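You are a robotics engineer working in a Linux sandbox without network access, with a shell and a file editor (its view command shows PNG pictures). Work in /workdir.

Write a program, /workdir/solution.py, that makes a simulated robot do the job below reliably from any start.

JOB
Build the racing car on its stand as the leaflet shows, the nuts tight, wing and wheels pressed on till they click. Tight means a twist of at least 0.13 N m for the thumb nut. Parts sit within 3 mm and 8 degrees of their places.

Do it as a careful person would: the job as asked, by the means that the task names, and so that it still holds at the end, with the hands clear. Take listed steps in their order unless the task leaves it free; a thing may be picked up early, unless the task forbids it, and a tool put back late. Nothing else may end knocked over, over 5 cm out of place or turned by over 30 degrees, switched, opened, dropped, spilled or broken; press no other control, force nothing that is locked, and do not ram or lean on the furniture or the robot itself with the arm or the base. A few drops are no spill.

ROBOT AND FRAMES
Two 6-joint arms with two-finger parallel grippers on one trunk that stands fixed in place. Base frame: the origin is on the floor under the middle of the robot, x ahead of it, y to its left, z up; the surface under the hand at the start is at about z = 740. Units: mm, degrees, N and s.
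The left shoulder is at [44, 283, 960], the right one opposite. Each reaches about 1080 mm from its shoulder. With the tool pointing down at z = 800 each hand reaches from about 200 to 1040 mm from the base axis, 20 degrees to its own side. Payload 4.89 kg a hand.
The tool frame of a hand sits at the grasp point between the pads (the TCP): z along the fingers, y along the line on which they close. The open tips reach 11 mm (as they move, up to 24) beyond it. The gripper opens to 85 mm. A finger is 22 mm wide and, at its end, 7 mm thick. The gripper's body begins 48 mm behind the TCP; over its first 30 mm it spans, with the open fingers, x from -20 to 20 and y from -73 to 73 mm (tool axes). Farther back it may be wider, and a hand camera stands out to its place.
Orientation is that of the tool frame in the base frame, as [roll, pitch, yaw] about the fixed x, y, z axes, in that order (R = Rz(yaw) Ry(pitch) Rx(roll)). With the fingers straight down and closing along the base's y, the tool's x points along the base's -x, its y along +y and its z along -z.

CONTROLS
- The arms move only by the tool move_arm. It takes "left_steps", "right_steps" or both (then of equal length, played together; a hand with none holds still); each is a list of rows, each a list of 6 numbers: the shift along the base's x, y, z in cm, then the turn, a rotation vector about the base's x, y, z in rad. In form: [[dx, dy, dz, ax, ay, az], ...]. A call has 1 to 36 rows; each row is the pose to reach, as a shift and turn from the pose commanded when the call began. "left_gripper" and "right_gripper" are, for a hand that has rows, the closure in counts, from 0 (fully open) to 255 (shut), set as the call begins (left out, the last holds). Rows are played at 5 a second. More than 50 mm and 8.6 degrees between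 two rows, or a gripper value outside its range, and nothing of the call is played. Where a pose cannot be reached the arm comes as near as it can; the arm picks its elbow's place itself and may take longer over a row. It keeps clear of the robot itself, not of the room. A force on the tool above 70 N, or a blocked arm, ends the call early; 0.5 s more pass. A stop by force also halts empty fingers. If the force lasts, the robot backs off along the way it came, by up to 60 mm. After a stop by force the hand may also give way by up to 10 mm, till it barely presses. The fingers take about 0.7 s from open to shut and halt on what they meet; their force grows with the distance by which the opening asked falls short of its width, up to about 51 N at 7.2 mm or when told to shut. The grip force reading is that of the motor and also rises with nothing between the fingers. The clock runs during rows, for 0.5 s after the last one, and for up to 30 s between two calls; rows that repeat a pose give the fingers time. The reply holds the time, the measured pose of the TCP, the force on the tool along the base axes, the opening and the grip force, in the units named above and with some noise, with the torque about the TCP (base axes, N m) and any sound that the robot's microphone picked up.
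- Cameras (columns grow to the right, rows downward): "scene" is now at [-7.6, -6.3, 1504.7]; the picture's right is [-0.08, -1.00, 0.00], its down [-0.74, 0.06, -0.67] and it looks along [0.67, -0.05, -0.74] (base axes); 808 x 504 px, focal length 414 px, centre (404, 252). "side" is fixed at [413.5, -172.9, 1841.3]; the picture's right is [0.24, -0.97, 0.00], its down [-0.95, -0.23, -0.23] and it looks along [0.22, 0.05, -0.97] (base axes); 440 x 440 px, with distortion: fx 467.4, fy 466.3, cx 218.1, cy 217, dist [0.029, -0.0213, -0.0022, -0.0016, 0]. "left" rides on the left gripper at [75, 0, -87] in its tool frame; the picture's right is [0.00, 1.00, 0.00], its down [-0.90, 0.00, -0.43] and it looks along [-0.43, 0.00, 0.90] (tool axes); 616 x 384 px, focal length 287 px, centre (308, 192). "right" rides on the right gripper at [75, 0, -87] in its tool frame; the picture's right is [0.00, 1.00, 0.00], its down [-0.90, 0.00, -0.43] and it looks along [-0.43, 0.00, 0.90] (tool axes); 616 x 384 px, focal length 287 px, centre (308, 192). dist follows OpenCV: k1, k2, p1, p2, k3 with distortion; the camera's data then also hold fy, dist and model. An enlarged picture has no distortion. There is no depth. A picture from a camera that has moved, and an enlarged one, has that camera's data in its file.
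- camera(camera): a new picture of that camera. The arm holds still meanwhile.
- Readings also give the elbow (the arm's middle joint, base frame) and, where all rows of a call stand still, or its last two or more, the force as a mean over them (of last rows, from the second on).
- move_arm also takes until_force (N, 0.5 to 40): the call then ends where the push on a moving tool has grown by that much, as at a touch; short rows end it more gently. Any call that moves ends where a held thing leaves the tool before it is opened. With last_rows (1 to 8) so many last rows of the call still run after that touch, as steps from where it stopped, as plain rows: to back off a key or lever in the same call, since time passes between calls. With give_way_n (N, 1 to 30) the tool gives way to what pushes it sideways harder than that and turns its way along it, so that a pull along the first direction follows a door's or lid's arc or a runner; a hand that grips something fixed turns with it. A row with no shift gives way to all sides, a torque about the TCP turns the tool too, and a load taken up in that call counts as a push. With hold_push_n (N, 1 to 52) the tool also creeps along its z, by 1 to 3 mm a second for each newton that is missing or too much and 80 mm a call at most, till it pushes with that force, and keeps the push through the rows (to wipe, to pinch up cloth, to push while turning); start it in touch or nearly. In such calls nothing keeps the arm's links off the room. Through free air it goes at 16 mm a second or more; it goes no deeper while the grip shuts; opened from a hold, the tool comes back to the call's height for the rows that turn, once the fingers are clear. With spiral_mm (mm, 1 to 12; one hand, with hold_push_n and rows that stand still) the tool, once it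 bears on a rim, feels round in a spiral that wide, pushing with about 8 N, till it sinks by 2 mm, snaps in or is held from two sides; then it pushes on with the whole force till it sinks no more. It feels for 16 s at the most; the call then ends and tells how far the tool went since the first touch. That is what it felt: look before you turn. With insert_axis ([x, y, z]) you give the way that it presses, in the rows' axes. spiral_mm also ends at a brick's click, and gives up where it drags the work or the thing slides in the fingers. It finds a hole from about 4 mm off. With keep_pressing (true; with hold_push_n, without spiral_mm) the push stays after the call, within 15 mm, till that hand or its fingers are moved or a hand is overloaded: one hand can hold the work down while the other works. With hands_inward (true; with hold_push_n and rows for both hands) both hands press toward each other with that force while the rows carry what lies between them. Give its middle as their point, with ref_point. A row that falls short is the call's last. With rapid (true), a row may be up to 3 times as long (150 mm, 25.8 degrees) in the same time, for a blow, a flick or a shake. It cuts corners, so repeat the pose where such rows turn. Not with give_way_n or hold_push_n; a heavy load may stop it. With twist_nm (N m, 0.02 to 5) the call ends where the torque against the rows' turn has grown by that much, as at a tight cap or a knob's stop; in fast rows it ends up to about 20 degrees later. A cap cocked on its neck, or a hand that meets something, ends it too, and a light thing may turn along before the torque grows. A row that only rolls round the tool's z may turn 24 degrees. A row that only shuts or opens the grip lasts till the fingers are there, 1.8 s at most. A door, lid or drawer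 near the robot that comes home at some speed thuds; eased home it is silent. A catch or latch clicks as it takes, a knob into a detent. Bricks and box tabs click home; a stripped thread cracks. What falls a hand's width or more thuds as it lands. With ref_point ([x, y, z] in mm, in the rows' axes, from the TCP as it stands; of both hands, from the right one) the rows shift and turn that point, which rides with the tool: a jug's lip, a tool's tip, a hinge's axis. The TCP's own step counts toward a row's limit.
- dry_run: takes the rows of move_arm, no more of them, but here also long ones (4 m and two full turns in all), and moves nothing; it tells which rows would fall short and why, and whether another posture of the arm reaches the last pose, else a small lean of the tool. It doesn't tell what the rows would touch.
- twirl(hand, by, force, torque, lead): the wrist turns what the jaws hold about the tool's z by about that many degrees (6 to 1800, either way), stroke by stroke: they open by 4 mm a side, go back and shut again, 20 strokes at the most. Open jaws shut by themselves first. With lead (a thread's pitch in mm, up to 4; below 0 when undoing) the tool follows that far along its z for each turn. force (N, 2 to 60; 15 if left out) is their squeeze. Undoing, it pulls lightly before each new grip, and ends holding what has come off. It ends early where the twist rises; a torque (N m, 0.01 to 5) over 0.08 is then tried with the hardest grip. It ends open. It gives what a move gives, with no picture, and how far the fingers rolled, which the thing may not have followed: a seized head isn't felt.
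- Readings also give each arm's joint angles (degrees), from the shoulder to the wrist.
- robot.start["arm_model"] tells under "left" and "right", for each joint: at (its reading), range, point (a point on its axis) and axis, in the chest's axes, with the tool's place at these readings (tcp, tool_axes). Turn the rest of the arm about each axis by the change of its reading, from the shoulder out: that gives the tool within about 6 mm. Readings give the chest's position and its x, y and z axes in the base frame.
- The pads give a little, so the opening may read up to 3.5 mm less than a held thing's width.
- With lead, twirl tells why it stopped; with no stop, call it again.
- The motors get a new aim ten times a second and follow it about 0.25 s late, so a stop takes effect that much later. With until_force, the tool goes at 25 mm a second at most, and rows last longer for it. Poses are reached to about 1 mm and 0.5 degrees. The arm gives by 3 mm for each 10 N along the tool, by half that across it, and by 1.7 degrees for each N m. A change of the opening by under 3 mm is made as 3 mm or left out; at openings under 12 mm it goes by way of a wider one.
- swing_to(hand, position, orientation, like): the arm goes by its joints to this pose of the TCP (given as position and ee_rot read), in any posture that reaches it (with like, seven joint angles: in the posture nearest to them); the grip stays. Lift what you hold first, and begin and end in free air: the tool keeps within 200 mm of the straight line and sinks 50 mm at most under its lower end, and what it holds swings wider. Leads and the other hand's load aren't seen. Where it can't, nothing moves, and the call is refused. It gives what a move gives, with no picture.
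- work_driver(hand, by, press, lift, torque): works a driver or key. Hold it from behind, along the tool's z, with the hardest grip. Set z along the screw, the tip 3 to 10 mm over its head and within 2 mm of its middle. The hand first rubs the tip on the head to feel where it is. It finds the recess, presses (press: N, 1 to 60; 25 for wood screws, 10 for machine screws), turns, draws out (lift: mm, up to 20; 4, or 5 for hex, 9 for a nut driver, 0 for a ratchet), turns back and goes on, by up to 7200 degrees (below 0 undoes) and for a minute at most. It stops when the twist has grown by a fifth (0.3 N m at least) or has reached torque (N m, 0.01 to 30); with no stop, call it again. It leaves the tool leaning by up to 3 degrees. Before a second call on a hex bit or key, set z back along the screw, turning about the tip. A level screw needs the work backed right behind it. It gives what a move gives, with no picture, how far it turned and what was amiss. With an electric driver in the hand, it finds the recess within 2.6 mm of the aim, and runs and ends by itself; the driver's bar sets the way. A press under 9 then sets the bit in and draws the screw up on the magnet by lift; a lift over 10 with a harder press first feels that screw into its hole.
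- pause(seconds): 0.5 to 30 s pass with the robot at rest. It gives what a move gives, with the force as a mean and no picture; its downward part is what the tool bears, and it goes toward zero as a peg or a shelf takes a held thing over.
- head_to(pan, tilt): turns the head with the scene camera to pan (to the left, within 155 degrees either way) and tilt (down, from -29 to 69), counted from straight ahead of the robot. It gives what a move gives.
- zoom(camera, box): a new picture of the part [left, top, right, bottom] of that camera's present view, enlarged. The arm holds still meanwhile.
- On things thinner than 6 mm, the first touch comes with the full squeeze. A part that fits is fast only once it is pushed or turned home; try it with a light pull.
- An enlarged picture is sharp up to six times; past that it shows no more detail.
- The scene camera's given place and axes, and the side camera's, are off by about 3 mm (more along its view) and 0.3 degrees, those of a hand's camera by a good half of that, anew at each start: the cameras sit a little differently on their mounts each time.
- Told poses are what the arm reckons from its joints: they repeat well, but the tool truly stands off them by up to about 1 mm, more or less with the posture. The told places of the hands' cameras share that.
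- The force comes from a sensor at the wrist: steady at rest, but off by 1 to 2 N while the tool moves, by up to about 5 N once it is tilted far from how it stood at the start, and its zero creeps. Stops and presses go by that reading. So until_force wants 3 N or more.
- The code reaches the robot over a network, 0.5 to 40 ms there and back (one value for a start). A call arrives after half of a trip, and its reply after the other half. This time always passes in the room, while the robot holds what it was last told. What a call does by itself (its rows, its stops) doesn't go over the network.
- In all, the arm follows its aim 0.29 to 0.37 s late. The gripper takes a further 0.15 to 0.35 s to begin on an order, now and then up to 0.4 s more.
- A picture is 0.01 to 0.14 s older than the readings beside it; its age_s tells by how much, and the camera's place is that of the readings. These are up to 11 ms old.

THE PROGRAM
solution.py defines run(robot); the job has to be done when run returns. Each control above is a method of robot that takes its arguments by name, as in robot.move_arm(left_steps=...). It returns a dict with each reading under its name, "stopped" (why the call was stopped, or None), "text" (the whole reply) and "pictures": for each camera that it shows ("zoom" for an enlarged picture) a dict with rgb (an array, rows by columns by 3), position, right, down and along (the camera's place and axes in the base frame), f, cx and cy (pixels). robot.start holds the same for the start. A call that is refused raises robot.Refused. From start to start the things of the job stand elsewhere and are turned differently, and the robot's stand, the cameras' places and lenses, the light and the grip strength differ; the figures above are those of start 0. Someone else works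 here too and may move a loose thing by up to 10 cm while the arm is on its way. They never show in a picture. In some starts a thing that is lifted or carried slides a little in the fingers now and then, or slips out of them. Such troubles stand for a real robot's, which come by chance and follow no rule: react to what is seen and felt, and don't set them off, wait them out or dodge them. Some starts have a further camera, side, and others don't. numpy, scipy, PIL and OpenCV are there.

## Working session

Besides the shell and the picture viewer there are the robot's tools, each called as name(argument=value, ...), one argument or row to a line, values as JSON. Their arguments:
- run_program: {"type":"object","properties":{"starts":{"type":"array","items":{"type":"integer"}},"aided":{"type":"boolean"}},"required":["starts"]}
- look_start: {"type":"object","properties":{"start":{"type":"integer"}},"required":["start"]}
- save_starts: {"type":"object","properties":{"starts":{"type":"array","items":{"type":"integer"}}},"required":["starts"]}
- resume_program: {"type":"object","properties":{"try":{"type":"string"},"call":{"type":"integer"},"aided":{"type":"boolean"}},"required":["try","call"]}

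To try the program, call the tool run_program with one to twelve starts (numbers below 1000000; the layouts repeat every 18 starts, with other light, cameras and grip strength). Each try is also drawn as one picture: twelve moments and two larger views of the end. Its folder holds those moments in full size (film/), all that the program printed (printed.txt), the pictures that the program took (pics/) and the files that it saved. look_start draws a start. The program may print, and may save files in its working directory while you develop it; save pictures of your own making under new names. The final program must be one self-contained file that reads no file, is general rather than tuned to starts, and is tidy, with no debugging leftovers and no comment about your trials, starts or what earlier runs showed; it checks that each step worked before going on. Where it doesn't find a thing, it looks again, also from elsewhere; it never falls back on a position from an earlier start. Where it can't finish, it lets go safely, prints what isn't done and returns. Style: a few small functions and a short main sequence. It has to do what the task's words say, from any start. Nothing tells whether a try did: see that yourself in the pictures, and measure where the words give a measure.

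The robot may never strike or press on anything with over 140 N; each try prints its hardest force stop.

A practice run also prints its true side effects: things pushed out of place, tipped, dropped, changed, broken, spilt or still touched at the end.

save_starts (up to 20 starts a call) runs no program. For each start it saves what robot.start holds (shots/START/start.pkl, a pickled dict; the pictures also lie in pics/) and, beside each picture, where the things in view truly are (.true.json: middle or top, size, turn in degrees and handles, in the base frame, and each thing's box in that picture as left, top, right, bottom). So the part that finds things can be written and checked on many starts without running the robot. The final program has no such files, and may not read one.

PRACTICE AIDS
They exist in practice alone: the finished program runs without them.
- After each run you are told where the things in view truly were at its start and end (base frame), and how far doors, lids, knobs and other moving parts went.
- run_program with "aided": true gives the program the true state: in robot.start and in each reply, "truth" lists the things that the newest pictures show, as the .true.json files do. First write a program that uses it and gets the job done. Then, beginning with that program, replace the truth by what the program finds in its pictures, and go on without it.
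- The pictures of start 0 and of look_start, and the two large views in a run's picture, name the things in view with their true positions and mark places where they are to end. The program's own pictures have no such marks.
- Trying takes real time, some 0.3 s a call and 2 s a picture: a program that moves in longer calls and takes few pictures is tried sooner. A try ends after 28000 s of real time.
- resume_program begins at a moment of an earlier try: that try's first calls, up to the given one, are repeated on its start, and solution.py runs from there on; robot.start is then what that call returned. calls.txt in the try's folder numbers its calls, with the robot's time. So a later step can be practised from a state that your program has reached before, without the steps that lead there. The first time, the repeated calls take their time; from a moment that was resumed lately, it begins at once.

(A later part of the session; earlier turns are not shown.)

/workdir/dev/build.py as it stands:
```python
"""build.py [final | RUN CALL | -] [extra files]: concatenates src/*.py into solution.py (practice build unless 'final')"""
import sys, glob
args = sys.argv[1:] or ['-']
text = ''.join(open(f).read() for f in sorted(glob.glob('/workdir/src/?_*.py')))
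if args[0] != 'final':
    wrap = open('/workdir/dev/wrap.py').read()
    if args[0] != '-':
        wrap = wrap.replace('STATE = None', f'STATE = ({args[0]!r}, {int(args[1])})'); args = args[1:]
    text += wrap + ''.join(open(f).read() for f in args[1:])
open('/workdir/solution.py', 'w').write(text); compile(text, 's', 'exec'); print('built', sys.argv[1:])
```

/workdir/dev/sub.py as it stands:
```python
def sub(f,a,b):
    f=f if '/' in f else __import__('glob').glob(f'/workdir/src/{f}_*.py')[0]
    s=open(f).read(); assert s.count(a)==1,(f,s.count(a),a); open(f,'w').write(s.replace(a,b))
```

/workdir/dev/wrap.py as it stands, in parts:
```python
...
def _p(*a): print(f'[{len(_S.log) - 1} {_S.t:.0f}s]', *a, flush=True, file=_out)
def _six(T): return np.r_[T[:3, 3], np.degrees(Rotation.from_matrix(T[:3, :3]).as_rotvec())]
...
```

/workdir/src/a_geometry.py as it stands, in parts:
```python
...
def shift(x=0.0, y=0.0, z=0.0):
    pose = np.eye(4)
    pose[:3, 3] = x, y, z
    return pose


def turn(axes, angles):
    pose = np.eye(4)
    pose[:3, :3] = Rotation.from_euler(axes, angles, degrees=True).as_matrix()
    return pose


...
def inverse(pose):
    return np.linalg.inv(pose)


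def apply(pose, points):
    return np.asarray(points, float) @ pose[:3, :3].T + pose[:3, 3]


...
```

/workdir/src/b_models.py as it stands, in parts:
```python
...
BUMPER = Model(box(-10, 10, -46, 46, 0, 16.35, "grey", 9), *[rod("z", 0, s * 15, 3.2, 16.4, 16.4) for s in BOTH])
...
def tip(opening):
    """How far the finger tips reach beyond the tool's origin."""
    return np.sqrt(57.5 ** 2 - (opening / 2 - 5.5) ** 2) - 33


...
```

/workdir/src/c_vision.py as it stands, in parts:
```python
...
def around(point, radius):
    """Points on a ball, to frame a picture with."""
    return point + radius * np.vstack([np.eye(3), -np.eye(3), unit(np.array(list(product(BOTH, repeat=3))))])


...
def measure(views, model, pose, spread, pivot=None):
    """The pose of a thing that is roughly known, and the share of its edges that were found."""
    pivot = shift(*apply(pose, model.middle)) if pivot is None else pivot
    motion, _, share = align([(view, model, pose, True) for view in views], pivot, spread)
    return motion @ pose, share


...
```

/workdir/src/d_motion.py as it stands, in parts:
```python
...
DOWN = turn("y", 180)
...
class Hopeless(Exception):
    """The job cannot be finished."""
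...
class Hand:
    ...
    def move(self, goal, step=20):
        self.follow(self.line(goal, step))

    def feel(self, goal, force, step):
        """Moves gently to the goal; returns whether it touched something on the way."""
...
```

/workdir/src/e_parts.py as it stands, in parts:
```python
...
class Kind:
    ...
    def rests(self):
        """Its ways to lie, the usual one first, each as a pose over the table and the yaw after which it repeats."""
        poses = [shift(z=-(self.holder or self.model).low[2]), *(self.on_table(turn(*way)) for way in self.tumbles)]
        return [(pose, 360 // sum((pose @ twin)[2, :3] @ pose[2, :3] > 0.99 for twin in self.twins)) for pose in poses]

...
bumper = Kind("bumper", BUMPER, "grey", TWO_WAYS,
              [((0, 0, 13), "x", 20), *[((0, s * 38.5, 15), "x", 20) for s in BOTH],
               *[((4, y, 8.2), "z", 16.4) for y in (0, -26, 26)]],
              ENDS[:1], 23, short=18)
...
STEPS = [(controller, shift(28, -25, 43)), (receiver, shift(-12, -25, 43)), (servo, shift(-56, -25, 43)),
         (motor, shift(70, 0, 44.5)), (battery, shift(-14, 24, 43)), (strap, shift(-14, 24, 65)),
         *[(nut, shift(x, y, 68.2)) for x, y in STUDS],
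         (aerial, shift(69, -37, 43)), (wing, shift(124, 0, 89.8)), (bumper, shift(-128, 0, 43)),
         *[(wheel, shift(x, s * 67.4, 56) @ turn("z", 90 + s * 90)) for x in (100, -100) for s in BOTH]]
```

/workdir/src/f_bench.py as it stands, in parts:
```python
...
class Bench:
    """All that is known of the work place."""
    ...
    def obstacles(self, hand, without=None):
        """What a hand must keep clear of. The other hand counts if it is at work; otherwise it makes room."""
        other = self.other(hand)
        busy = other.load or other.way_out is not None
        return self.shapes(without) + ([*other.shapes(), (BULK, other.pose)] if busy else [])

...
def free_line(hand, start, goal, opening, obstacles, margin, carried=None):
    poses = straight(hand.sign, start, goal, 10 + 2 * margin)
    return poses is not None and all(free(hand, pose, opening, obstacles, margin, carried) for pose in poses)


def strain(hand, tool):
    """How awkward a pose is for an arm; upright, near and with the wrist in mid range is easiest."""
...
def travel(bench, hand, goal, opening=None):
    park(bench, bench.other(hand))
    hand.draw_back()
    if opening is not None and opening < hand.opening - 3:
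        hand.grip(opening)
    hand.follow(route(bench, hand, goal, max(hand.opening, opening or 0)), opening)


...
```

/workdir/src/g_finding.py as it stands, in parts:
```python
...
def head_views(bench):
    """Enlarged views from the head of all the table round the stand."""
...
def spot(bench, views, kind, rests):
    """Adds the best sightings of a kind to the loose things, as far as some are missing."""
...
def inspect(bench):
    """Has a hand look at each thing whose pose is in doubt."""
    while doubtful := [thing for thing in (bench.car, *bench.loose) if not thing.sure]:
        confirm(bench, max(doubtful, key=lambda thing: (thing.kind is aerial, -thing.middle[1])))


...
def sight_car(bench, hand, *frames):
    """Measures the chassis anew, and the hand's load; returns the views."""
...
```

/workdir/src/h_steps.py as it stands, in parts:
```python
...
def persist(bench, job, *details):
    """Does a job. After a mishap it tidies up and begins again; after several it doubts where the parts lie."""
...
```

```bash
cd /workdir; cat src/a_geometry.py | head -100; cat src/c_vision.py
```

```text
"""Builds the racing car on its stand, step by step as its leaflet shows.

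Poses are 4x4 matrices; units are mm, degrees and N. Every thing is modelled as a few convex solids. The same
models serve to find things by colour, to measure their poses by their edges, and to keep the hands clear of them.
"""
from contextlib import suppress
from dataclasses import dataclass
from functools import cache, cached_property
from itertools import chain, islice, product

import cv2
import numpy as np
from scipy.spatial.transform import Rotation


# ---------------------------------------------------------------- poses and solids

def shift(x=0.0, y=0.0, z=0.0):
    pose = np.eye(4)
    pose[:3, 3] = x, y, z
    return pose


def turn(axes, angles):
    pose = np.eye(4)
    pose[:3, :3] = Rotation.from_euler(axes, angles, degrees=True).as_matrix()
    return pose


def nudge(step):
    """The pose of a shift and a rotation vector (rad)."""
    pose = shift(*step[:3])
    pose[:3, :3] = Rotation.from_rotvec(step[3:]).as_matrix()
    return pose


def inverse(pose):
    return np.linalg.inv(pose)


def apply(pose, points):
    return np.asarray(points, float) @ pose[:3, :3].T + pose[:3, 3]


def heading(pose):
    return np.degrees(np.arctan2(pose[1, 0], pose[0, 0]))


def gap(a, b):
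    """The shift and the rotation vector that lead from pose a to pose b."""
    return b[:3, 3] - a[:3, 3], Rotation.from_matrix(b[:3, :3] @ a[:3, :3].T).as_rotvec()


def apart(a, b):
    """The distance and the angle between two poses."""
    move, spin = gap(a, b)
    return np.linalg.norm(move), np.degrees(np.linalg.norm(spin))


def unit(vectors):
    return vectors / np.maximum(np.linalg.norm(vectors, axis=-1, keepdims=True), 1e-9)


class Solid:
    """A convex outline swept along an axis. With low == high it is a mark on a face that looks along `facing`."""

    def __init__(self, outline, low, high, axis="z", colour=None, edges=True, facing=1):
        outline = np.array(outline, float)
        self.outline = outline[cv2.convexHull(outline.astype(np.float32), returnPoints=False).ravel()]
        self.low, self.high = sorted((low, high))
        self.roll, self.colour, self.edges, self.facing = ("xyz".index(axis) + 1) % 3, colour, edges, facing
        sides = np.roll(self.outline, -1, 0) - self.outline
        self.lengths = np.linalg.norm(sides, axis=1)
        self.along = self.place(unit(sides), 0)
        self.outward = self.place(unit(sides[:, ::-1] * [1, -1]), 0)
        self.up = self.place(np.zeros((1, 2)), 1)[0]
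        self.corners = np.vstack([self.place(self.outline, self.low), self.place(self.outline, self.high)])
        self.least, self.most = self.corners.min(0), self.corners.max(0)

    def place(self, flat, height):
        return np.roll(np.c_[flat, np.broadcast_to(height, len(flat))], self.roll, axis=1)

    def beyond(self, other, eye):
        """Whether it lies on a side of another solid that is turned away from the eye."""
        return ((self.least > other.most - 0.01) & (eye < self.least)
                | (self.most < other.least + 0.01) & (eye > self.most)).any()

    def planes(self):
        normals = np.vstack([self.outward, self.up, -self.up])
        return np.c_[normals, (normals @ self.corners.T).max(1)]

    def edge_samples(self, spacing):
        """Rows of a point, the edge's direction, the normals of both faces, and whether the edge is sharp."""
        rows, flat = [], self.low == self.high
        ends = np.cumsum(self.lengths)
        count = max(int(ends[-1] / spacing), 12)
        for run in (np.arange(count) + 0.5) * ends[-1] / count:
            i = np.searchsorted(ends, run)
            foot = self.corners[i] + self.along[i] * (run - ends[i] + self.lengths[i])
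            if flat:


# ---------------------------------------------------------------- seeing

WOOD = np.array([190, 160, 115])
# Ranges of hue, saturation and brightness, once the table top has been given the colour WOOD.
# Further ranges are what a colour looks like in glare or in deep shade.
COLOURS = {"wood": [(26, 50, 0.22, 0.56, 0.25, 9)],
           "yellow": [(31, 64, 0.6, 1, 0.14, 9), (46, 75, 0.3, 1, 0.72, 9), (38, 70, 0.2, 1, 0.96, 9)],
           "brass": [(31, 64, 0.6, 1, 0.14, 9), (42, 75, 0.2, 1, 0.72, 9), (0, 360, 0, 0.25, 0.76, 9)],
           "orange": [(12, 32, 0.56, 1, 0.2, 9), (8, 25, 0.33, 1, 0.55, 9), (8, 31, 0.33, 1, 0.7, 9)],
           "red": [(-16, 14, 0.42, 1, 0.12, 9)], "pink": [(-45, 3, 0.25, 1, 0.3, 9)],
           "purple": [(250, 318, 0.22, 1, 0.12, 9)], "green": [(90, 155, 0.25, 1, 0.12, 9)],
           "blue": [(200, 238, 0.3, 1, 0.12, 9), (200, 245, 0.15, 1, 0.8, 9)],
           "white": [(0, 360, 0, 0.22, 0.45, 9)], "grey": [(0, 360, 0, 0.26, 0.1, 0.75)],
           "metal": [(0, 360, 0, 0.45, 0, 9)],
           "dark": [(0, 360, 0, 0.3, 0, 0.45), (0, 360, 0, 0.42, 0, 0.25), (0, 360, 0, 1, 0, 0.14)]}


def coloured(rgb, colour):
    hue, saturation, value = cv2.split(cv2.cvtColor(np.maximum(rgb, 0) / np.float32(255), cv2.COLOR_RGB2HSV))
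    return np.any([((hue - h0) % 360 <= h1 - h0) & (s0 <= saturation) & (saturation <= s1) & (v0 <= value)
                   & (value <= v1) for h0, h1, s0, s1, v0, v1 in COLOURS[colour]], axis=0)


class View:
    """A picture and the pose of its camera. `blockers` are the models and poses of things that may hide others."""

    def __init__(self, rgb, focal, centre, pose, blockers=()):
        self.rgb, self.focal, self.centre, self.pose = rgb, focal, np.array(centre, float), pose
        self.blockers, self.size = list(blockers), np.array(rgb.shape[1::-1])

    def behind(self, blockers):
        return View(self.rgb, self.focal, self.centre, self.pose, blockers)

    def local(self, pose, points):
        return apply(inverse(self.pose) @ pose, points)

    def pixels(self, local):
        return local[..., :2] / np.maximum(local[..., 2:], 1) * self.focal + self.centre

    def cut(self, point, radius, grain):
        """A small view of all within the radius of a point, with pixels of `grain` mm there."""
        local = self.local(np.eye(4), point)
        local[2] = max(local[2], 30)
        scale = local[2] / self.focal / grain
        half = int(radius * min(np.linalg.norm(local) / local[2], 3) / grain)
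        corner = half - self.pixels(local) * scale
        rgb = cv2.GaussianBlur(self.rgb, (0, 0), 0.4 / scale) if scale < 0.7 else self.rgb
        rgb = cv2.warpAffine(rgb, np.c_[np.eye(2) * scale, corner], (2 * half + 1,) * 2, borderValue=(-1, -1, -1))
        return View(rgb, self.focal * scale, self.centre * scale + corner, self.pose, self.blockers)

    def paint(self, model, pose, canvas, ink):
        """Draws the solids of a model, each with the value that `ink` gives for it, if any."""
        relative, eye = inverse(self.pose) @ pose, apply(inverse(pose), self.pose[:3, 3])
        for solid in sorted(model.solids, key=lambda solid: not solid.beyond(model.solids[0], eye)):
            corners, value = apply(relative, solid.corners), ink(solid)
            front, back = corners[corners[:, 2] > 10], corners[corners[:, 2] <= 10]
            if not value or not len(front):
                continue
            rays = back - front[:, None]
            cuts = front[:, None] + rays * (10 - front[:, None, 2:]) / rays[..., 2:]
            outline = self.pixels(np.vstack([front, cuts.reshape(-1, 3)]))
            cv2.fillConvexPoly(canvas, cv2.convexHull(np.round(outline * 8).astype(np.int32)), value, shift=3)
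        return canvas

    def hidden(self, level):
        """Where the picture shows nothing, or a known thing that reaches higher than the level."""
        canvas = np.uint8(self.rgb[..., 0] < 0)
        for model, pose in self.blockers:
            self.paint(model, pose, canvas, lambda solid: int(apply(pose, solid.corners)[:, 2].max() > level))
        return cv2.dilate(canvas, np.ones((3, 3))) > 0

    def from_above(self, mask, points):
        """The values of a mask where these points of the room appear."""
        spots = self.pixels(self.local(np.eye(4), points)).astype(np.float32)
        shown = np.float32(mask & ~self.hidden(points[0, 0, 2]))
        return cv2.remap(shown, spots[..., 0], spots[..., 1], cv2.INTER_LINEAR)

    def visible(self, model, pose, most=700):
        """The edge samples of a model that should show in this picture."""
        edges, eye = model.edges, apply(inverse(pose), self.pose[:3, 3])
        first, second = ((edges[:, k:k + 3] * (eye - edges[:, :3])).sum(1) > 0 for k in (6, 9))
        local = self.local(pose, edges[:, :3])
        inside = (np.abs(self.pixels(local) - self.size / 2) < self.size / 2 - 6).all(1) & (local[:, 2] > 30)
        edges = edges[inside & np.where(edges[:, 12] > 0, first | second, first != second)]
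        edges = edges[np.unique(np.linspace(0, len(edges) - 1, min(most, len(edges))).astype(int))]
        for other, where in [(model, pose), *(b for b in self.blockers if b[0] is not model)]:
            to_other = inverse(where)
            edges = edges[~other.hides(apply(to_other, self.pose[:3, 3]), apply(to_other @ pose, edges[:, :3]))]
        return edges


class Camera:
    """Takes the pictures of one camera, tinted so that the table top has the colour WOOD."""

    def __init__(self, robot, name):
        self.robot, self.name, self.first, self.gains = robot, name, robot.start["pictures"][name], None

    def view(self, picture, pose):
        rgb = picture["rgb"].astype(np.float32)
        sample = rgb[::4, ::4]
        if self.gains is None:
            warm = sample[(sample[..., 0] > 90) & (sample[..., 0] > 1.25 * sample[..., 2])]
            self.gains = np.float32(WOOD / np.median(warm, axis=0) if len(warm) > 400 else (1, 1, 1))
        wood = sample[coloured(sample * self.gains, "wood")] * self.gains
        exposure = WOOD[0] / np.percentile(wood[:, 0], 60) if len(wood) > 400 else 1
        centre = picture["cx"] - 0.5, picture["cy"] - 0.5
        return View(rgb * self.gains * np.float32(exposure), picture["f"], centre, pose)

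    def snap(self, pose, points=None):
        """A new view from the camera at this pose; given points, an enlarged one that shows them."""
        if points is None:
            return self.view(self.robot.camera(camera=self.name)["pictures"][self.name], pose)
        whole = View(self.first["rgb"], self.first["f"], (self.first["cx"], self.first["cy"]), pose)
        spots = whole.pixels(whole.local(np.eye(4), points))
        span = whole.size * np.clip((np.ptp(spots, axis=0) / whole.size).max(), 0.25, 1)
        corner = np.clip((spots.min(0) + spots.max(0) - span) / 2, 0, whole.size - span)
        frame = [int(edge) for edge in (*corner, *corner + span)]
        return self.view(self.robot.zoom(camera=self.name, box=frame)["pictures"]["zoom"], pose)


def around(point, radius):
    """Points on a ball, to frame a picture with."""
    return point + radius * np.vstack([np.eye(3), -np.eye(3), unit(np.array(list(product(BOTH, repeat=3))))])


PROFILE = np.arange(-17, 18)


def edge_evidence(view, edges, pose, reach):
    """Looks across each edge sample for steps in the picture.

    Gives the samples in the camera's frame, the direction across each, the mm per profile step, and per step the
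    exact place and the weight of a colour step there.
    """
    local = view.local(pose, edges[:, :3])
    spots, scale = view.pixels(local), view.focal / local[:, 2]
    along = unit(view.pixels(view.local(pose, edges[:, :3] + 0.1 * edges[:, 3:6])) - spots)
    across = along[:, ::-1] * [1, -1]
    stride = max(0.8, reach * np.median(scale) / 14)
    smooth = cv2.GaussianBlur(np.sqrt(view.rgb + 8) * 20, (0, 0), stride)
    line = spots[:, None] + across[:, None] * PROFILE[:, None] * stride
    lines = [np.float32(line + along[:, None] * k * stride) for k in (-2.5, 0, 2.5)]
    left, middle, right = (cv2.remap(smooth, g[..., 0], g[..., 1], cv2.INTER_LINEAR, borderMode=cv2.BORDER_REPLICATE)
                           for g in lines)
    profile = (left + middle + right) / 3
    slope = np.linalg.norm(profile[:, 2:] - profile[:, :-2], axis=2) / 2
    before, here, after = slope[:, :-2], slope[:, 1:-1], slope[:, 2:]
    peak = (here > before) & (here >= after)
    places = PROFILE[2:-2] + peak * (before - after) / np.minimum(2 * (before - 2 * here + after), -1e-6)
    strength = np.maximum(here - np.linalg.norm(left - right, axis=2)[:, 2:-2] / 5, 0) ** 3
    direction = np.c_[across, -(across * local[:, :2]).sum(1) / local[:, 2]]
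    return local, direction, stride / scale, places, peak * strength / (strength + 3.5 ** 3)


def edge_rows(sights, pivot, motion, correction, reach):
    """Stacks the evidence of all sights with how each edge moves as the thing (6) and the camera's mount (6) do."""
    stacks = []
    for view, model, pose, moves in sights:
        view = View(view.rgb, view.focal, view.centre, view.pose @ correction, view.blockers)
        pose = motion @ pose if moves else pose
        edges = view.visible(model, pose)
        if len(edges) > 5:
            local, direction, *evidence = edge_evidence(view, edges, pose, reach)
            to_pivot = inverse(motion @ pivot) @ view.pose
            point, way = apply(to_pivot, local), direction @ to_pivot[:3, :3].T * moves
            stacks.append((np.c_[way, np.cross(point, way), -direction, -np.cross(local, direction)], *evidence))
    return [np.concatenate(column) for column in zip(*stacks)]


def best_guess(slopes, grain, weights, spread):
    """Of many random steps within the spread, the one that puts most edges on colour steps."""
    steps = np.random.default_rng(0).uniform(-1.6, 1.6, (3000, len(spread))) * spread
    steps *= np.linspace(0, 1, len(steps))[:, None] ** 0.2
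    some = np.arange(0, len(grain), len(grain) // 300 + 1)
    near = np.pad(cv2.GaussianBlur(np.float32(weights[some]), (7, 1), 1.4), ((0, 0), (1, 1)), constant_values=0.03)
    index = np.clip(np.round(steps @ slopes[some].T / grain[some]) + near.shape[1] // 2, 0, near.shape[1] - 1)
    scores = near[np.arange(len(some)), index.astype(int)].mean(1)
    return steps[np.argmax(scores * (1 - 0.01 * ((steps / spread) ** 2).sum(1)))]


def align(sights, pivot, spread, mount_spread=(0,) * 6):
    """Moves a thing until its edges lie on those in the pictures.

    A sight is a view, a model, its pose and whether it moves with the thing. The spreads say how far the thing may be
    off along and about the pivot's axes, and the camera on its mount (mm, degrees). Gives the thing's motion in the
    base frame, the mount's correction, and the share of the edges that were found.
    """
    spread = np.maximum(np.r_[spread, mount_spread], 1e-3) * np.tile(np.repeat([1, np.pi / 180], 3), 2)
    widest = 2 * max(spread[:3].max(), spread[6:9].max(), 1)
    state, share = np.zeros(12), 0.0
    for stage, reach in enumerate((widest, widest / 2, 1.4, 0.9, 0.6)):
        rows = edge_rows(sights, pivot, pivot @ nudge(state[:6]) @ inverse(pivot), nudge(state[6:]), reach)
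        if not rows:
            break
        slopes, grain, places, weights = rows
        step = best_guess(slopes, grain, weights, spread) if stage == 0 else np.zeros(12)
        for width in np.geomspace(0.25 * reach, 0.15 * reach, 5):
            width = np.maximum(width, 0.8 * grain)
            miss = places * grain[:, None] - (slopes @ step)[:, None]
            pull = weights * np.exp(-0.5 * (miss / width[:, None]) ** 2)
            total = pull.sum(1)
            weighted = slopes.T * total / (total + 0.15) / width ** 2 / 8
            step += np.linalg.solve(weighted @ slopes + np.diag(spread ** -2),
                                    weighted @ ((pull * miss).sum(1) / (total + 1e-9)) - (state + step) / spread ** 2)
        state, share = state + step, np.minimum(total, 1).mean()
    return pivot @ nudge(state[:6]) @ inverse(pivot), nudge(state[6:]), share


def measure(views, model, pose, spread, pivot=None):
    """The pose of a thing that is roughly known, and the share of its edges that were found."""
    pivot = shift(*apply(pose, model.middle)) if pivot is None else pivot
    motion, _, share = align([(view, model, pose, True) for view in views], pivot, spread)
    return motion @ pose, share


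def likeness(view, model, colour, poses, slack):
    """How well the model's colours match at each pose, shifted level by up to the slack; scores with poses."""
    grain = max(0.8, model.reach / 45)
    middle = apply(poses[0], model.middle)
    patch = view.cut(middle, model.reach + 6 + slack, grain)
    names = list(dict.fromkeys([colour] + [solid.colour for solid in model.solids if solid.colour]))
    inks = {name: number + 1 for number, name in enumerate(names)}
    hidden = patch.behind(shape for shape in view.blockers if shape[0] is not LEAFLET).hidden(middle[2])
    masks = np.float32(np.dstack([np.where(hidden, 0.3, coloured(patch.rgb, name)) for name in names]))
    border, found = int(slack / grain), []
    for pose in poses:
        drawn = patch.paint(model, pose, np.zeros(masks.shape[:2], np.uint8), lambda solid: inks.get(solid.colour))
        areas = np.float32(drawn[..., None] == np.arange(1, len(names) + 1))
        roots = np.sqrt(areas.sum((0, 1)) + 10)
        template = areas / roots / (areas.sum((0, 1)) / roots + 1e-6).sum()
        ring = (cv2.dilate(drawn, np.ones((9, 9))) > 0) & (cv2.dilate(drawn, np.ones((3, 3))) == 0)
        template[..., 0] -= 0.7 * ring / max(ring.sum(), 1)
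        template = template[border:len(template) - border, border:len(template) - border]
        _, score, _, spot = cv2.minMaxLoc(cv2.matchTemplate(masks, np.float32(template), cv2.TM_CCORR))
        pixel = patch.pixels(patch.local(pose, model.middle)) + spot - border
        ray = patch.pose[:3, :3] @ np.r_[(pixel - patch.centre) / patch.focal, 1]
        start, eye = apply(pose, model.middle), patch.pose[:3, 3]
        found.append((score, shift(*eye + ray * (start[2] - eye[2]) / ray[2] - start) @ pose))
    return found


def ranked(matches):
    """Scores with what they belong to, the best first."""
    return sorted(matches, key=lambda match: -match[0])


TABLE = 740.0
TABLE_GRID = np.stack(np.meshgrid(np.arange(200.0, 1150, 3), np.arange(-660.0, 660, 3), TABLE), -1)[:, :, 0]


def colour_spots(view, colour, height, size, most):
    """Points at a height over the table where a colour stands out most from its surroundings, at least `size` apart."""
    points = TABLE_GRID + (0, 0, height)
    mask = view.from_above(coloured(view.rgb, colour), points)
    amount = cv2.GaussianBlur(mask, (0, 0), size / 9) - cv2.blur(mask, (size, size))
    spots = []
    while len(spots) < most and amount.max() > 0.06:
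        spots.append(points[np.unravel_index(amount.argmax(), amount.shape)])
        amount[np.linalg.norm(points - spots[-1], axis=2) < size] = 0
    return spots


def verdict(views, model, colour, pose, spread=(2, 2, 0, 0, 0, 4)):
    """How well a thing shows at a pose that is about right, by its colours and edges, and its exact pose."""
    pose, share = measure(views, model, pose, spread)
    return np.mean([likeness(view, model, colour, [pose], 0)[0][0] + share for view in views]) / 2, pose


def agreement(view, model, pose):
    """The area in which a view shows the colours that a thing would have at a pose."""
    patch, area = view.cut(apply(pose, model.middle), model.reach + 6, 0.5), 0
    inks = {name: number for number, name in enumerate({solid.colour for solid in model.solids} - {None}, 1)}
    drawn = patch.paint(model, pose, np.zeros(patch.rgb.shape[:2], np.uint8), lambda solid: inks.get(solid.colour))
    for name, ink in inks.items():
        area += 0.25 * (coloured(patch.rgb, name) & (drawn == ink)).sum()
    return area


def way_round(views, model, pose):
    """The pose of a thing; for a plain box, the half turn of it that its marks plainly speak for, if any."""
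    if len(model.bodies) > 1:
        return pose
    turns = [pose @ shift(*model.middle) @ turn(axis, 180) @ shift(*-model.middle) for axis in "xyz"]
    return max([pose, *turns], key=lambda way: 30 * (way is pose) + sum(agreement(view, model, way) for view in views))


def recognise(views, model, colour, point, rests, slack):
    """The best match of a thing near a point of the table, as a score and a pose; `rests` are its ways to lie."""
    matches = [(0.0, shift(*point) @ rests[0][0])]
    spreads = [(off, off, 0, 0, 0, 5) for off in ((3.5, 7) if 45 < model.reach < 100 else (3.5,))]
    for rest, period in rests:
        poses = [shift(*point) @ turn("z", yaw) @ rest for yaw in range(0, period, 10)]
        poses = [shift(*point[:2] - apply(pose, model.middle)[:2]) @ pose for pose in poses]
        found = ranked(likeness(views[0], model, colour, poses, slack))
        found = [pose for score, pose in found if score > max(0.25, found[0][0] - 0.12)]
        for _ in range(3):
            matches += [verdict(views, model, colour, pose, spread) for pose, spread in product(found[:1], spreads)]
            found = [pose for pose in found if 35 < apart(pose, found[0])[1] < period - 35]
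    return ranked(matches)[0]


def tumble(views, model, colour, pose, angle, count, slack):
    """Turns a thing at random by about the angle (rad) and finds each turn where the views agree; the best first."""
    middle, eyes, matches = apply(pose, model.middle), np.array([view.pose[:3, 3] for view in views]), []
    poses = [nudge([*middle, *spin]) @ shift(*-middle) @ pose
             for spin in np.random.default_rng(0).normal(0, angle, (count, 3))]
    for turned, *sightings in zip(poses, *(likeness(view, model, colour, poses, slack) for view in views)):
        rays = unit(np.array([apply(seen, model.middle) for _, seen in sightings]) - eyes)
        across = np.eye(3) - rays[:, None] * rays[..., None]
        point = np.linalg.solve(across.sum(0) + 1e-6 * np.eye(3), (across @ eyes[..., None]).sum(0))[:, 0]
        miss = np.linalg.norm(across[0] @ (point - eyes[0]))
        matches.append((np.mean([score for score, _ in sightings]) - miss / 30, shift(*point - middle) @ turned))
    return ranked(matches)


def recognise_askew(views, model, colour, pose, slack):
    """The best match of a thing that may lie at any height and slant near a pose, from two views or more."""
    matches = []
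    for _, rough in tumble(views, model, colour, pose, 2, 700, slack)[:8]:
        closer = tumble(views, model, colour, rough, 0.15, 40, 8)[0][1]
        closer = measure(views, model, closer, (2, 2, 2, 5, 5, 5))[0]
        matches.append(verdict(views, model, colour, closer, (1, 1, 1, 2, 2, 2)))
    return ranked(matches)[0]
```

```bash
cd /workdir/dev; cat > /tmp/e.py <<'EOF'
from sub import sub
sub('h', '''def fit(bench, kind, seat):
''', '''def square(bench, seat):
    """Nudges the bumper back against both its pins if it lies askew on them, lest it jam there."""
    def fingers(x, z):
        return bench.car.pose @ seat @ shift(x, 0, z) @ turn("y", -12) @ DOWN @ shift(z=-tip(0))

    hand = min(bench.hands, key=lambda hand: strain(hand, fingers(-30, 42)))
    for _ in range(3 * free_line(hand, fingers(-30, 80), fingers(-26, 9), 0, bench.obstacles(hand), 2)):
        travel(bench, hand, fingers(-30, 42), 0)
        views = sight_car(bench, hand, around(apply(bench.car.pose @ seat, (23, 0, 9)), 70))
        pose = measure(views, BUMPER, bench.car.pose @ seat, (1, 1, 0.3, 0.1, 0.1, 1.5))[0]
        if apart(pose, bench.car.pose @ seat)[1] < 0.35:
            return
        hand.way_out = hand.aim
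        hand.move(fingers(-26, 9))
        hand.feel(fingers(-19, 9), 3, 2)
        hand.move(fingers(-26, 9))


def fit(bench, kind, seat):
''')
sub('h', '''        raise Hopeless("the thumb nut does not get tight")
''', '''        raise Hopeless("the thumb nut does not get tight")
    if kind is bumper:
        square(bench, seat)
''')
EOF
PYTHONPATH=.:$PYTHONPATH python3 /tmp/e.py
cat > xsq.py <<'EOF'

# ---- experiment: the bumper alone, then squared
def _run(robot):
    global apart
    bench = Bench(robot); persist(bench, find_car)
    spot(bench, head_views(bench), bumper, bumper.rests[:1]); inspect(bench)
    if not bench.loose: return
    real = apart; n = [0]
    def fake(a, b):
        r = real(a, b)
        if _sys._getframe(1).f_code.co_name == 'square':
            _p('square sees', _six(inverse(b) @ a)); n[0] += 1
            if n[0] < 3: return r[0], 1
        return r
    apart = fake
    persist(bench, fit, *STEPS[10])
EOF
cd ..; python3 dev/build.py - dev/xsq.py
```

```text
built ['-', 'dev/xsq.py']
```

run_program(
  starts=[9,14],
  aided=true,
)

```text
start 9: the program ran to its end; ended at 114 s after 79 calls; force stops 0; side effects: none; picture: runs/065_start9/film.png
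truly, at the start (base frame, mm): car battery middle [634.0, 350.0, 751.0], turned -84.0 degrees; finned controller middle [666.0, -203.0, 751.0], turned 9.0 degrees; small receiver middle [722.0, -176.0, 749.0], turned -61.0 degrees; steering servo middle [559.0, -96.0, 757.0], turned 177.0 degrees; car motor middle [570.0, -3.0, 753.0], turned -84.0 degrees; battery strap middle [775.0, 267.0, 747.0], turned -154.0 degrees; front bumper middle [577.0, -286.0, 748.0], turned -22.0 degrees; aerial tube middle [699.0, -279.0, 808.0], turned -77.0 degrees; racing wheel middle [586.0, 262.0, 776.0], turned -1.0 degrees; racing wheel middle [586.0, 194.0, 776.0], turned 180.0 degrees; racing wheel middle [670.0, 261.0, 776.0], turned -1.0 degrees; racing wheel middle [670.0, 193.0, 776.0], turned 180.0 degrees; thumb nut middle [649.0, -76.0, 746.0], turned -154.0 degrees; thumb nut middle [845.0, -260.0, 746.0], turned -74.0 degrees; rear wing middle [767.0, -83.0, 750.0], turned -24.0 degrees; wheel board middle [627.0, 228.0, 746.0], turned -91.0 degrees
truly, at the end (base frame, mm): car battery middle [634.0, 350.0, 751.0], turned -84.0 degrees; finned controller middle [666.0, -203.0, 751.0], turned 9.0 degrees; small receiver middle [722.0, -176.0, 749.0], turned -61.0 degrees; steering servo middle [559.0, -96.0, 757.0], turned 177.0 degrees; car motor middle [570.0, -3.0, 753.0], turned -84.0 degrees; battery strap middle [775.0, 267.0, 747.0], turned -154.0 degrees; front bumper middle [593.0, 10.0, 791.0], turned 90.0 degrees; aerial tube middle [699.0, -279.0, 808.0], turned -77.0 degrees; racing wheel middle [586.0, 262.0, 776.0], turned -1.0 degrees; racing wheel middle [586.0, 194.0, 776.0], turned 180.0 degrees; racing wheel middle [670.0, 261.0, 776.0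], turned -1.0 degrees; racing wheel middle [670.0, 193.0, 776.0], turned 180.0 degrees; thumb nut middle [649.0, -76.0, 746.0], turned -154.0 degrees; thumb nut middle [845.0, -260.0, 746.0], turned -74.0 degrees; rear wing middle [767.0, -83.0, 750.0], turned -24.0 degrees; car chassis middle [717.0, 10.0, 811.0], turned -90.0 degrees
truly, parts that move: brown mailer right front ear turns from 90 (shut) to 0 (open) degrees: -0 at the start, -0 to -0 on the way, -0 at the end

start 14: the program ran to its end; ended at 112 s after 79 calls; force stops 0; side effects: none; picture: runs/065_start14/film.png
truly, at the start (base frame, mm): car battery middle [431.0, 100.0, 751.0], turned 78.0 degrees; finned controller middle [670.0, -144.0, 751.0], turned 67.0 degrees; small receiver middle [717.0, -286.0, 749.0], turned -79.0 degrees; steering servo middle [830.0, -146.0, 757.0], turned -137.0 degrees; car motor middle [491.0, -78.0, 753.0], turned 100.0 degrees; battery strap middle [805.0, 114.0, 747.0], turned 89.0 degrees; front bumper middle [559.0, 35.0, 748.0], turned -163.0 degrees; aerial tube middle [791.0, -332.0, 808.0], turned -63.0 degrees; racing wheel middle [710.0, 249.0, 776.0], turned 8.0 degrees; racing wheel middle [719.0, 181.0, 776.0], turned -172.0 degrees; racing wheel middle [793.0, 260.0, 776.0], turned 8.0 degrees; racing wheel middle [802.0, 193.0, 776.0], turned -172.0 degrees; thumb nut middle [622.0, -111.0, 746.0], turned 124.0 degrees; thumb nut middle [666.0, -247.0, 746.0], turned 36.0 degrees; rear wing middle [955.0, -341.0, 750.0], turned 66.0 degrees; wheel board middle [755.0, 220.0, 746.0], turned -82.0 degrees
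truly, at the end (base frame, mm): car battery middle [431.0, 100.0, 751.0], turned 78.0 degrees; finned controller middle [670.0, -144.0, 751.0], turned 67.0 degrees; small receiver middle [717.0, -286.0, 749.0], turned -79.0 degrees; steering servo middle [830.0, -146.0, 757.0], turned -137.0 degrees; car motor middle [491.0, -78.0, 753.0], turned 100.0 degrees; battery strap middle [805.0, 114.0, 747.0], turned 89.0 degrees; front bumper middle [591.0, -40.0, 791.0], turned -90.0 degrees; aerial tube middle [791.0, -332.0, 808.0], turned -63.0 degrees; racing wheel middle [710.0, 249.0, 776.0], turned 8.0 degrees; racing wheel middle [719.0, 181.0, 776.0], turned -172.0 degrees; racing wheel middle [793.0, 260.0, 776.0], turned 8.0 degrees; racing wheel middle [802.0, 193.0, 776.0], turned -172.0 degrees; thumb nut middle [622.0, -111.0, 746.0], turned 124.0 degrees; thumb nut middle [666.0, -247.0, 746.0], turned 36.0 degrees; rear wing middle [955.0, -341.0, 750.0], turned 66.0 degrees; car chassis middle [715.0, -40.0, 811.0], turned -90.0 degrees
truly, parts that move: brown mailer right front ear turns from 90 (shut) to 0 (open) degrees: -0 at the start, -0 to -0 on the way, -0 at the end
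```

```bash
cd /workdir; for d in runs/065*; do echo == $d; sed -n '/picked/,$p' $d/log.txt | cut -c1-170; done
```

```text
== runs/065_start14
[49 75s] picked bumper 20.1
[53 80s]   hold 0.68 [-0.21 -0.11 -0.02  0.09 -0.05 -0.17]
[53 80s]   car right [-0.86  0.18  0.04  0.04 -0.01 -0.07] 0.53
[56 86s]   left 18.04 [-0.09  0.29  0.  ]
[61 90s]   car right [-0.71  0.15 -0.01  0.01  0.06 -0.  ] 0.57
[61 90s]   bump 392 0.76 [-0.02  0.4  -0.06]
[61 90s] SEAT bumper True 3 0.76 [ 0.   0.4 -0.4 -0.  -0.2 -0.1] true-est [-0.   0.1 -0.9] yaw -90.0 tilt 0
[65 97s]   car right [-0.68  0.24 -0.2   0.   -0.01 -0.01] 0.72
[65 97s]   bump 181 0.63 [ 0.1   0.08 -0.2 ]
[65 97s] square sees [ 0.1   0.08 -0.08 -0.   -0.05 -0.2 ]
[72 104s]   car right [ 0.22  0.12 -0.29  0.   -0.   -0.01] 0.57
[72 104s]   bump 180 0.64 [ 0.46  0.18 -0.12]
[72 104s] square sees [ 0.46  0.18  0.02 -0.   -0.04 -0.12]
[79 112s]   car right [ 1.29 -0.05 -0.25  0.   -0.    0.03] 0.54
[79 112s]   bump 170 0.66 [ 0.43  0.14 -0.07]
[79 112s] square sees [ 0.43  0.14 -0.   -0.   -0.04 -0.07]
[79 112s] STATE 1
[79 112s] END real 90 cpu 11
== runs/065_start9
[48 71s] picked bumper 20.1
[52 77s]   hold 0.68 [-0.39  0.01 -0.03  0.15  0.08 -0.27]
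[52 77s]   car right [-0.45 -0.23 -0.22  0.03 -0.01 -0.03] 0.66
[55 82s]   left 18.04 [-0.14  0.05  0.  ]
[60 87s]   car right [-0.42 -0.21 -0.29  0.01  0.04  0.11] 0.67
[60 87s]   bump 394 0.81 [-0.08  0.4   0.29]
[60 87s] SEAT bumper True 3 0.75 [ 0.   0.4 -0.3 -0.  -0.4  0.3] true-est [-0.8  0.6 -0.5] yaw 91.0 tilt 0
[65 99s]   car left [-0.2   0.14  0.02 -0.01 -0.    0.23] 0.71
[65 99s]   bump 180 0.75 [-0.13  0.23  0.34]
[65 99s] square sees [-0.13  0.23  0.1  -0.   -0.05  0.34]
[72 106s]   car left [ 1.18  0.32  0.    0.   -0.01  0.03] 0.53
[72 106s]   bump 170 0.73 [0.71 0.3  0.02]
[72 106s] square sees [ 0.71  0.3  -0.1  -0.   -0.04  0.02]
[79 114s]   car left [ 2.38  0.21  0.05  0.   -0.01  0.04] 0.60
[79 114s]   bump 169 0.70 [0.68 0.29 0.11]
[79 114s] square sees [ 0.68  0.29 -0.05 -0.   -0.04  0.11]
[79 114s] STATE 1
[79 114s] END real 93 cpu 11
```

```bash
cd /workdir; python3 dev/build.py -
```

```text
built ['-']
```

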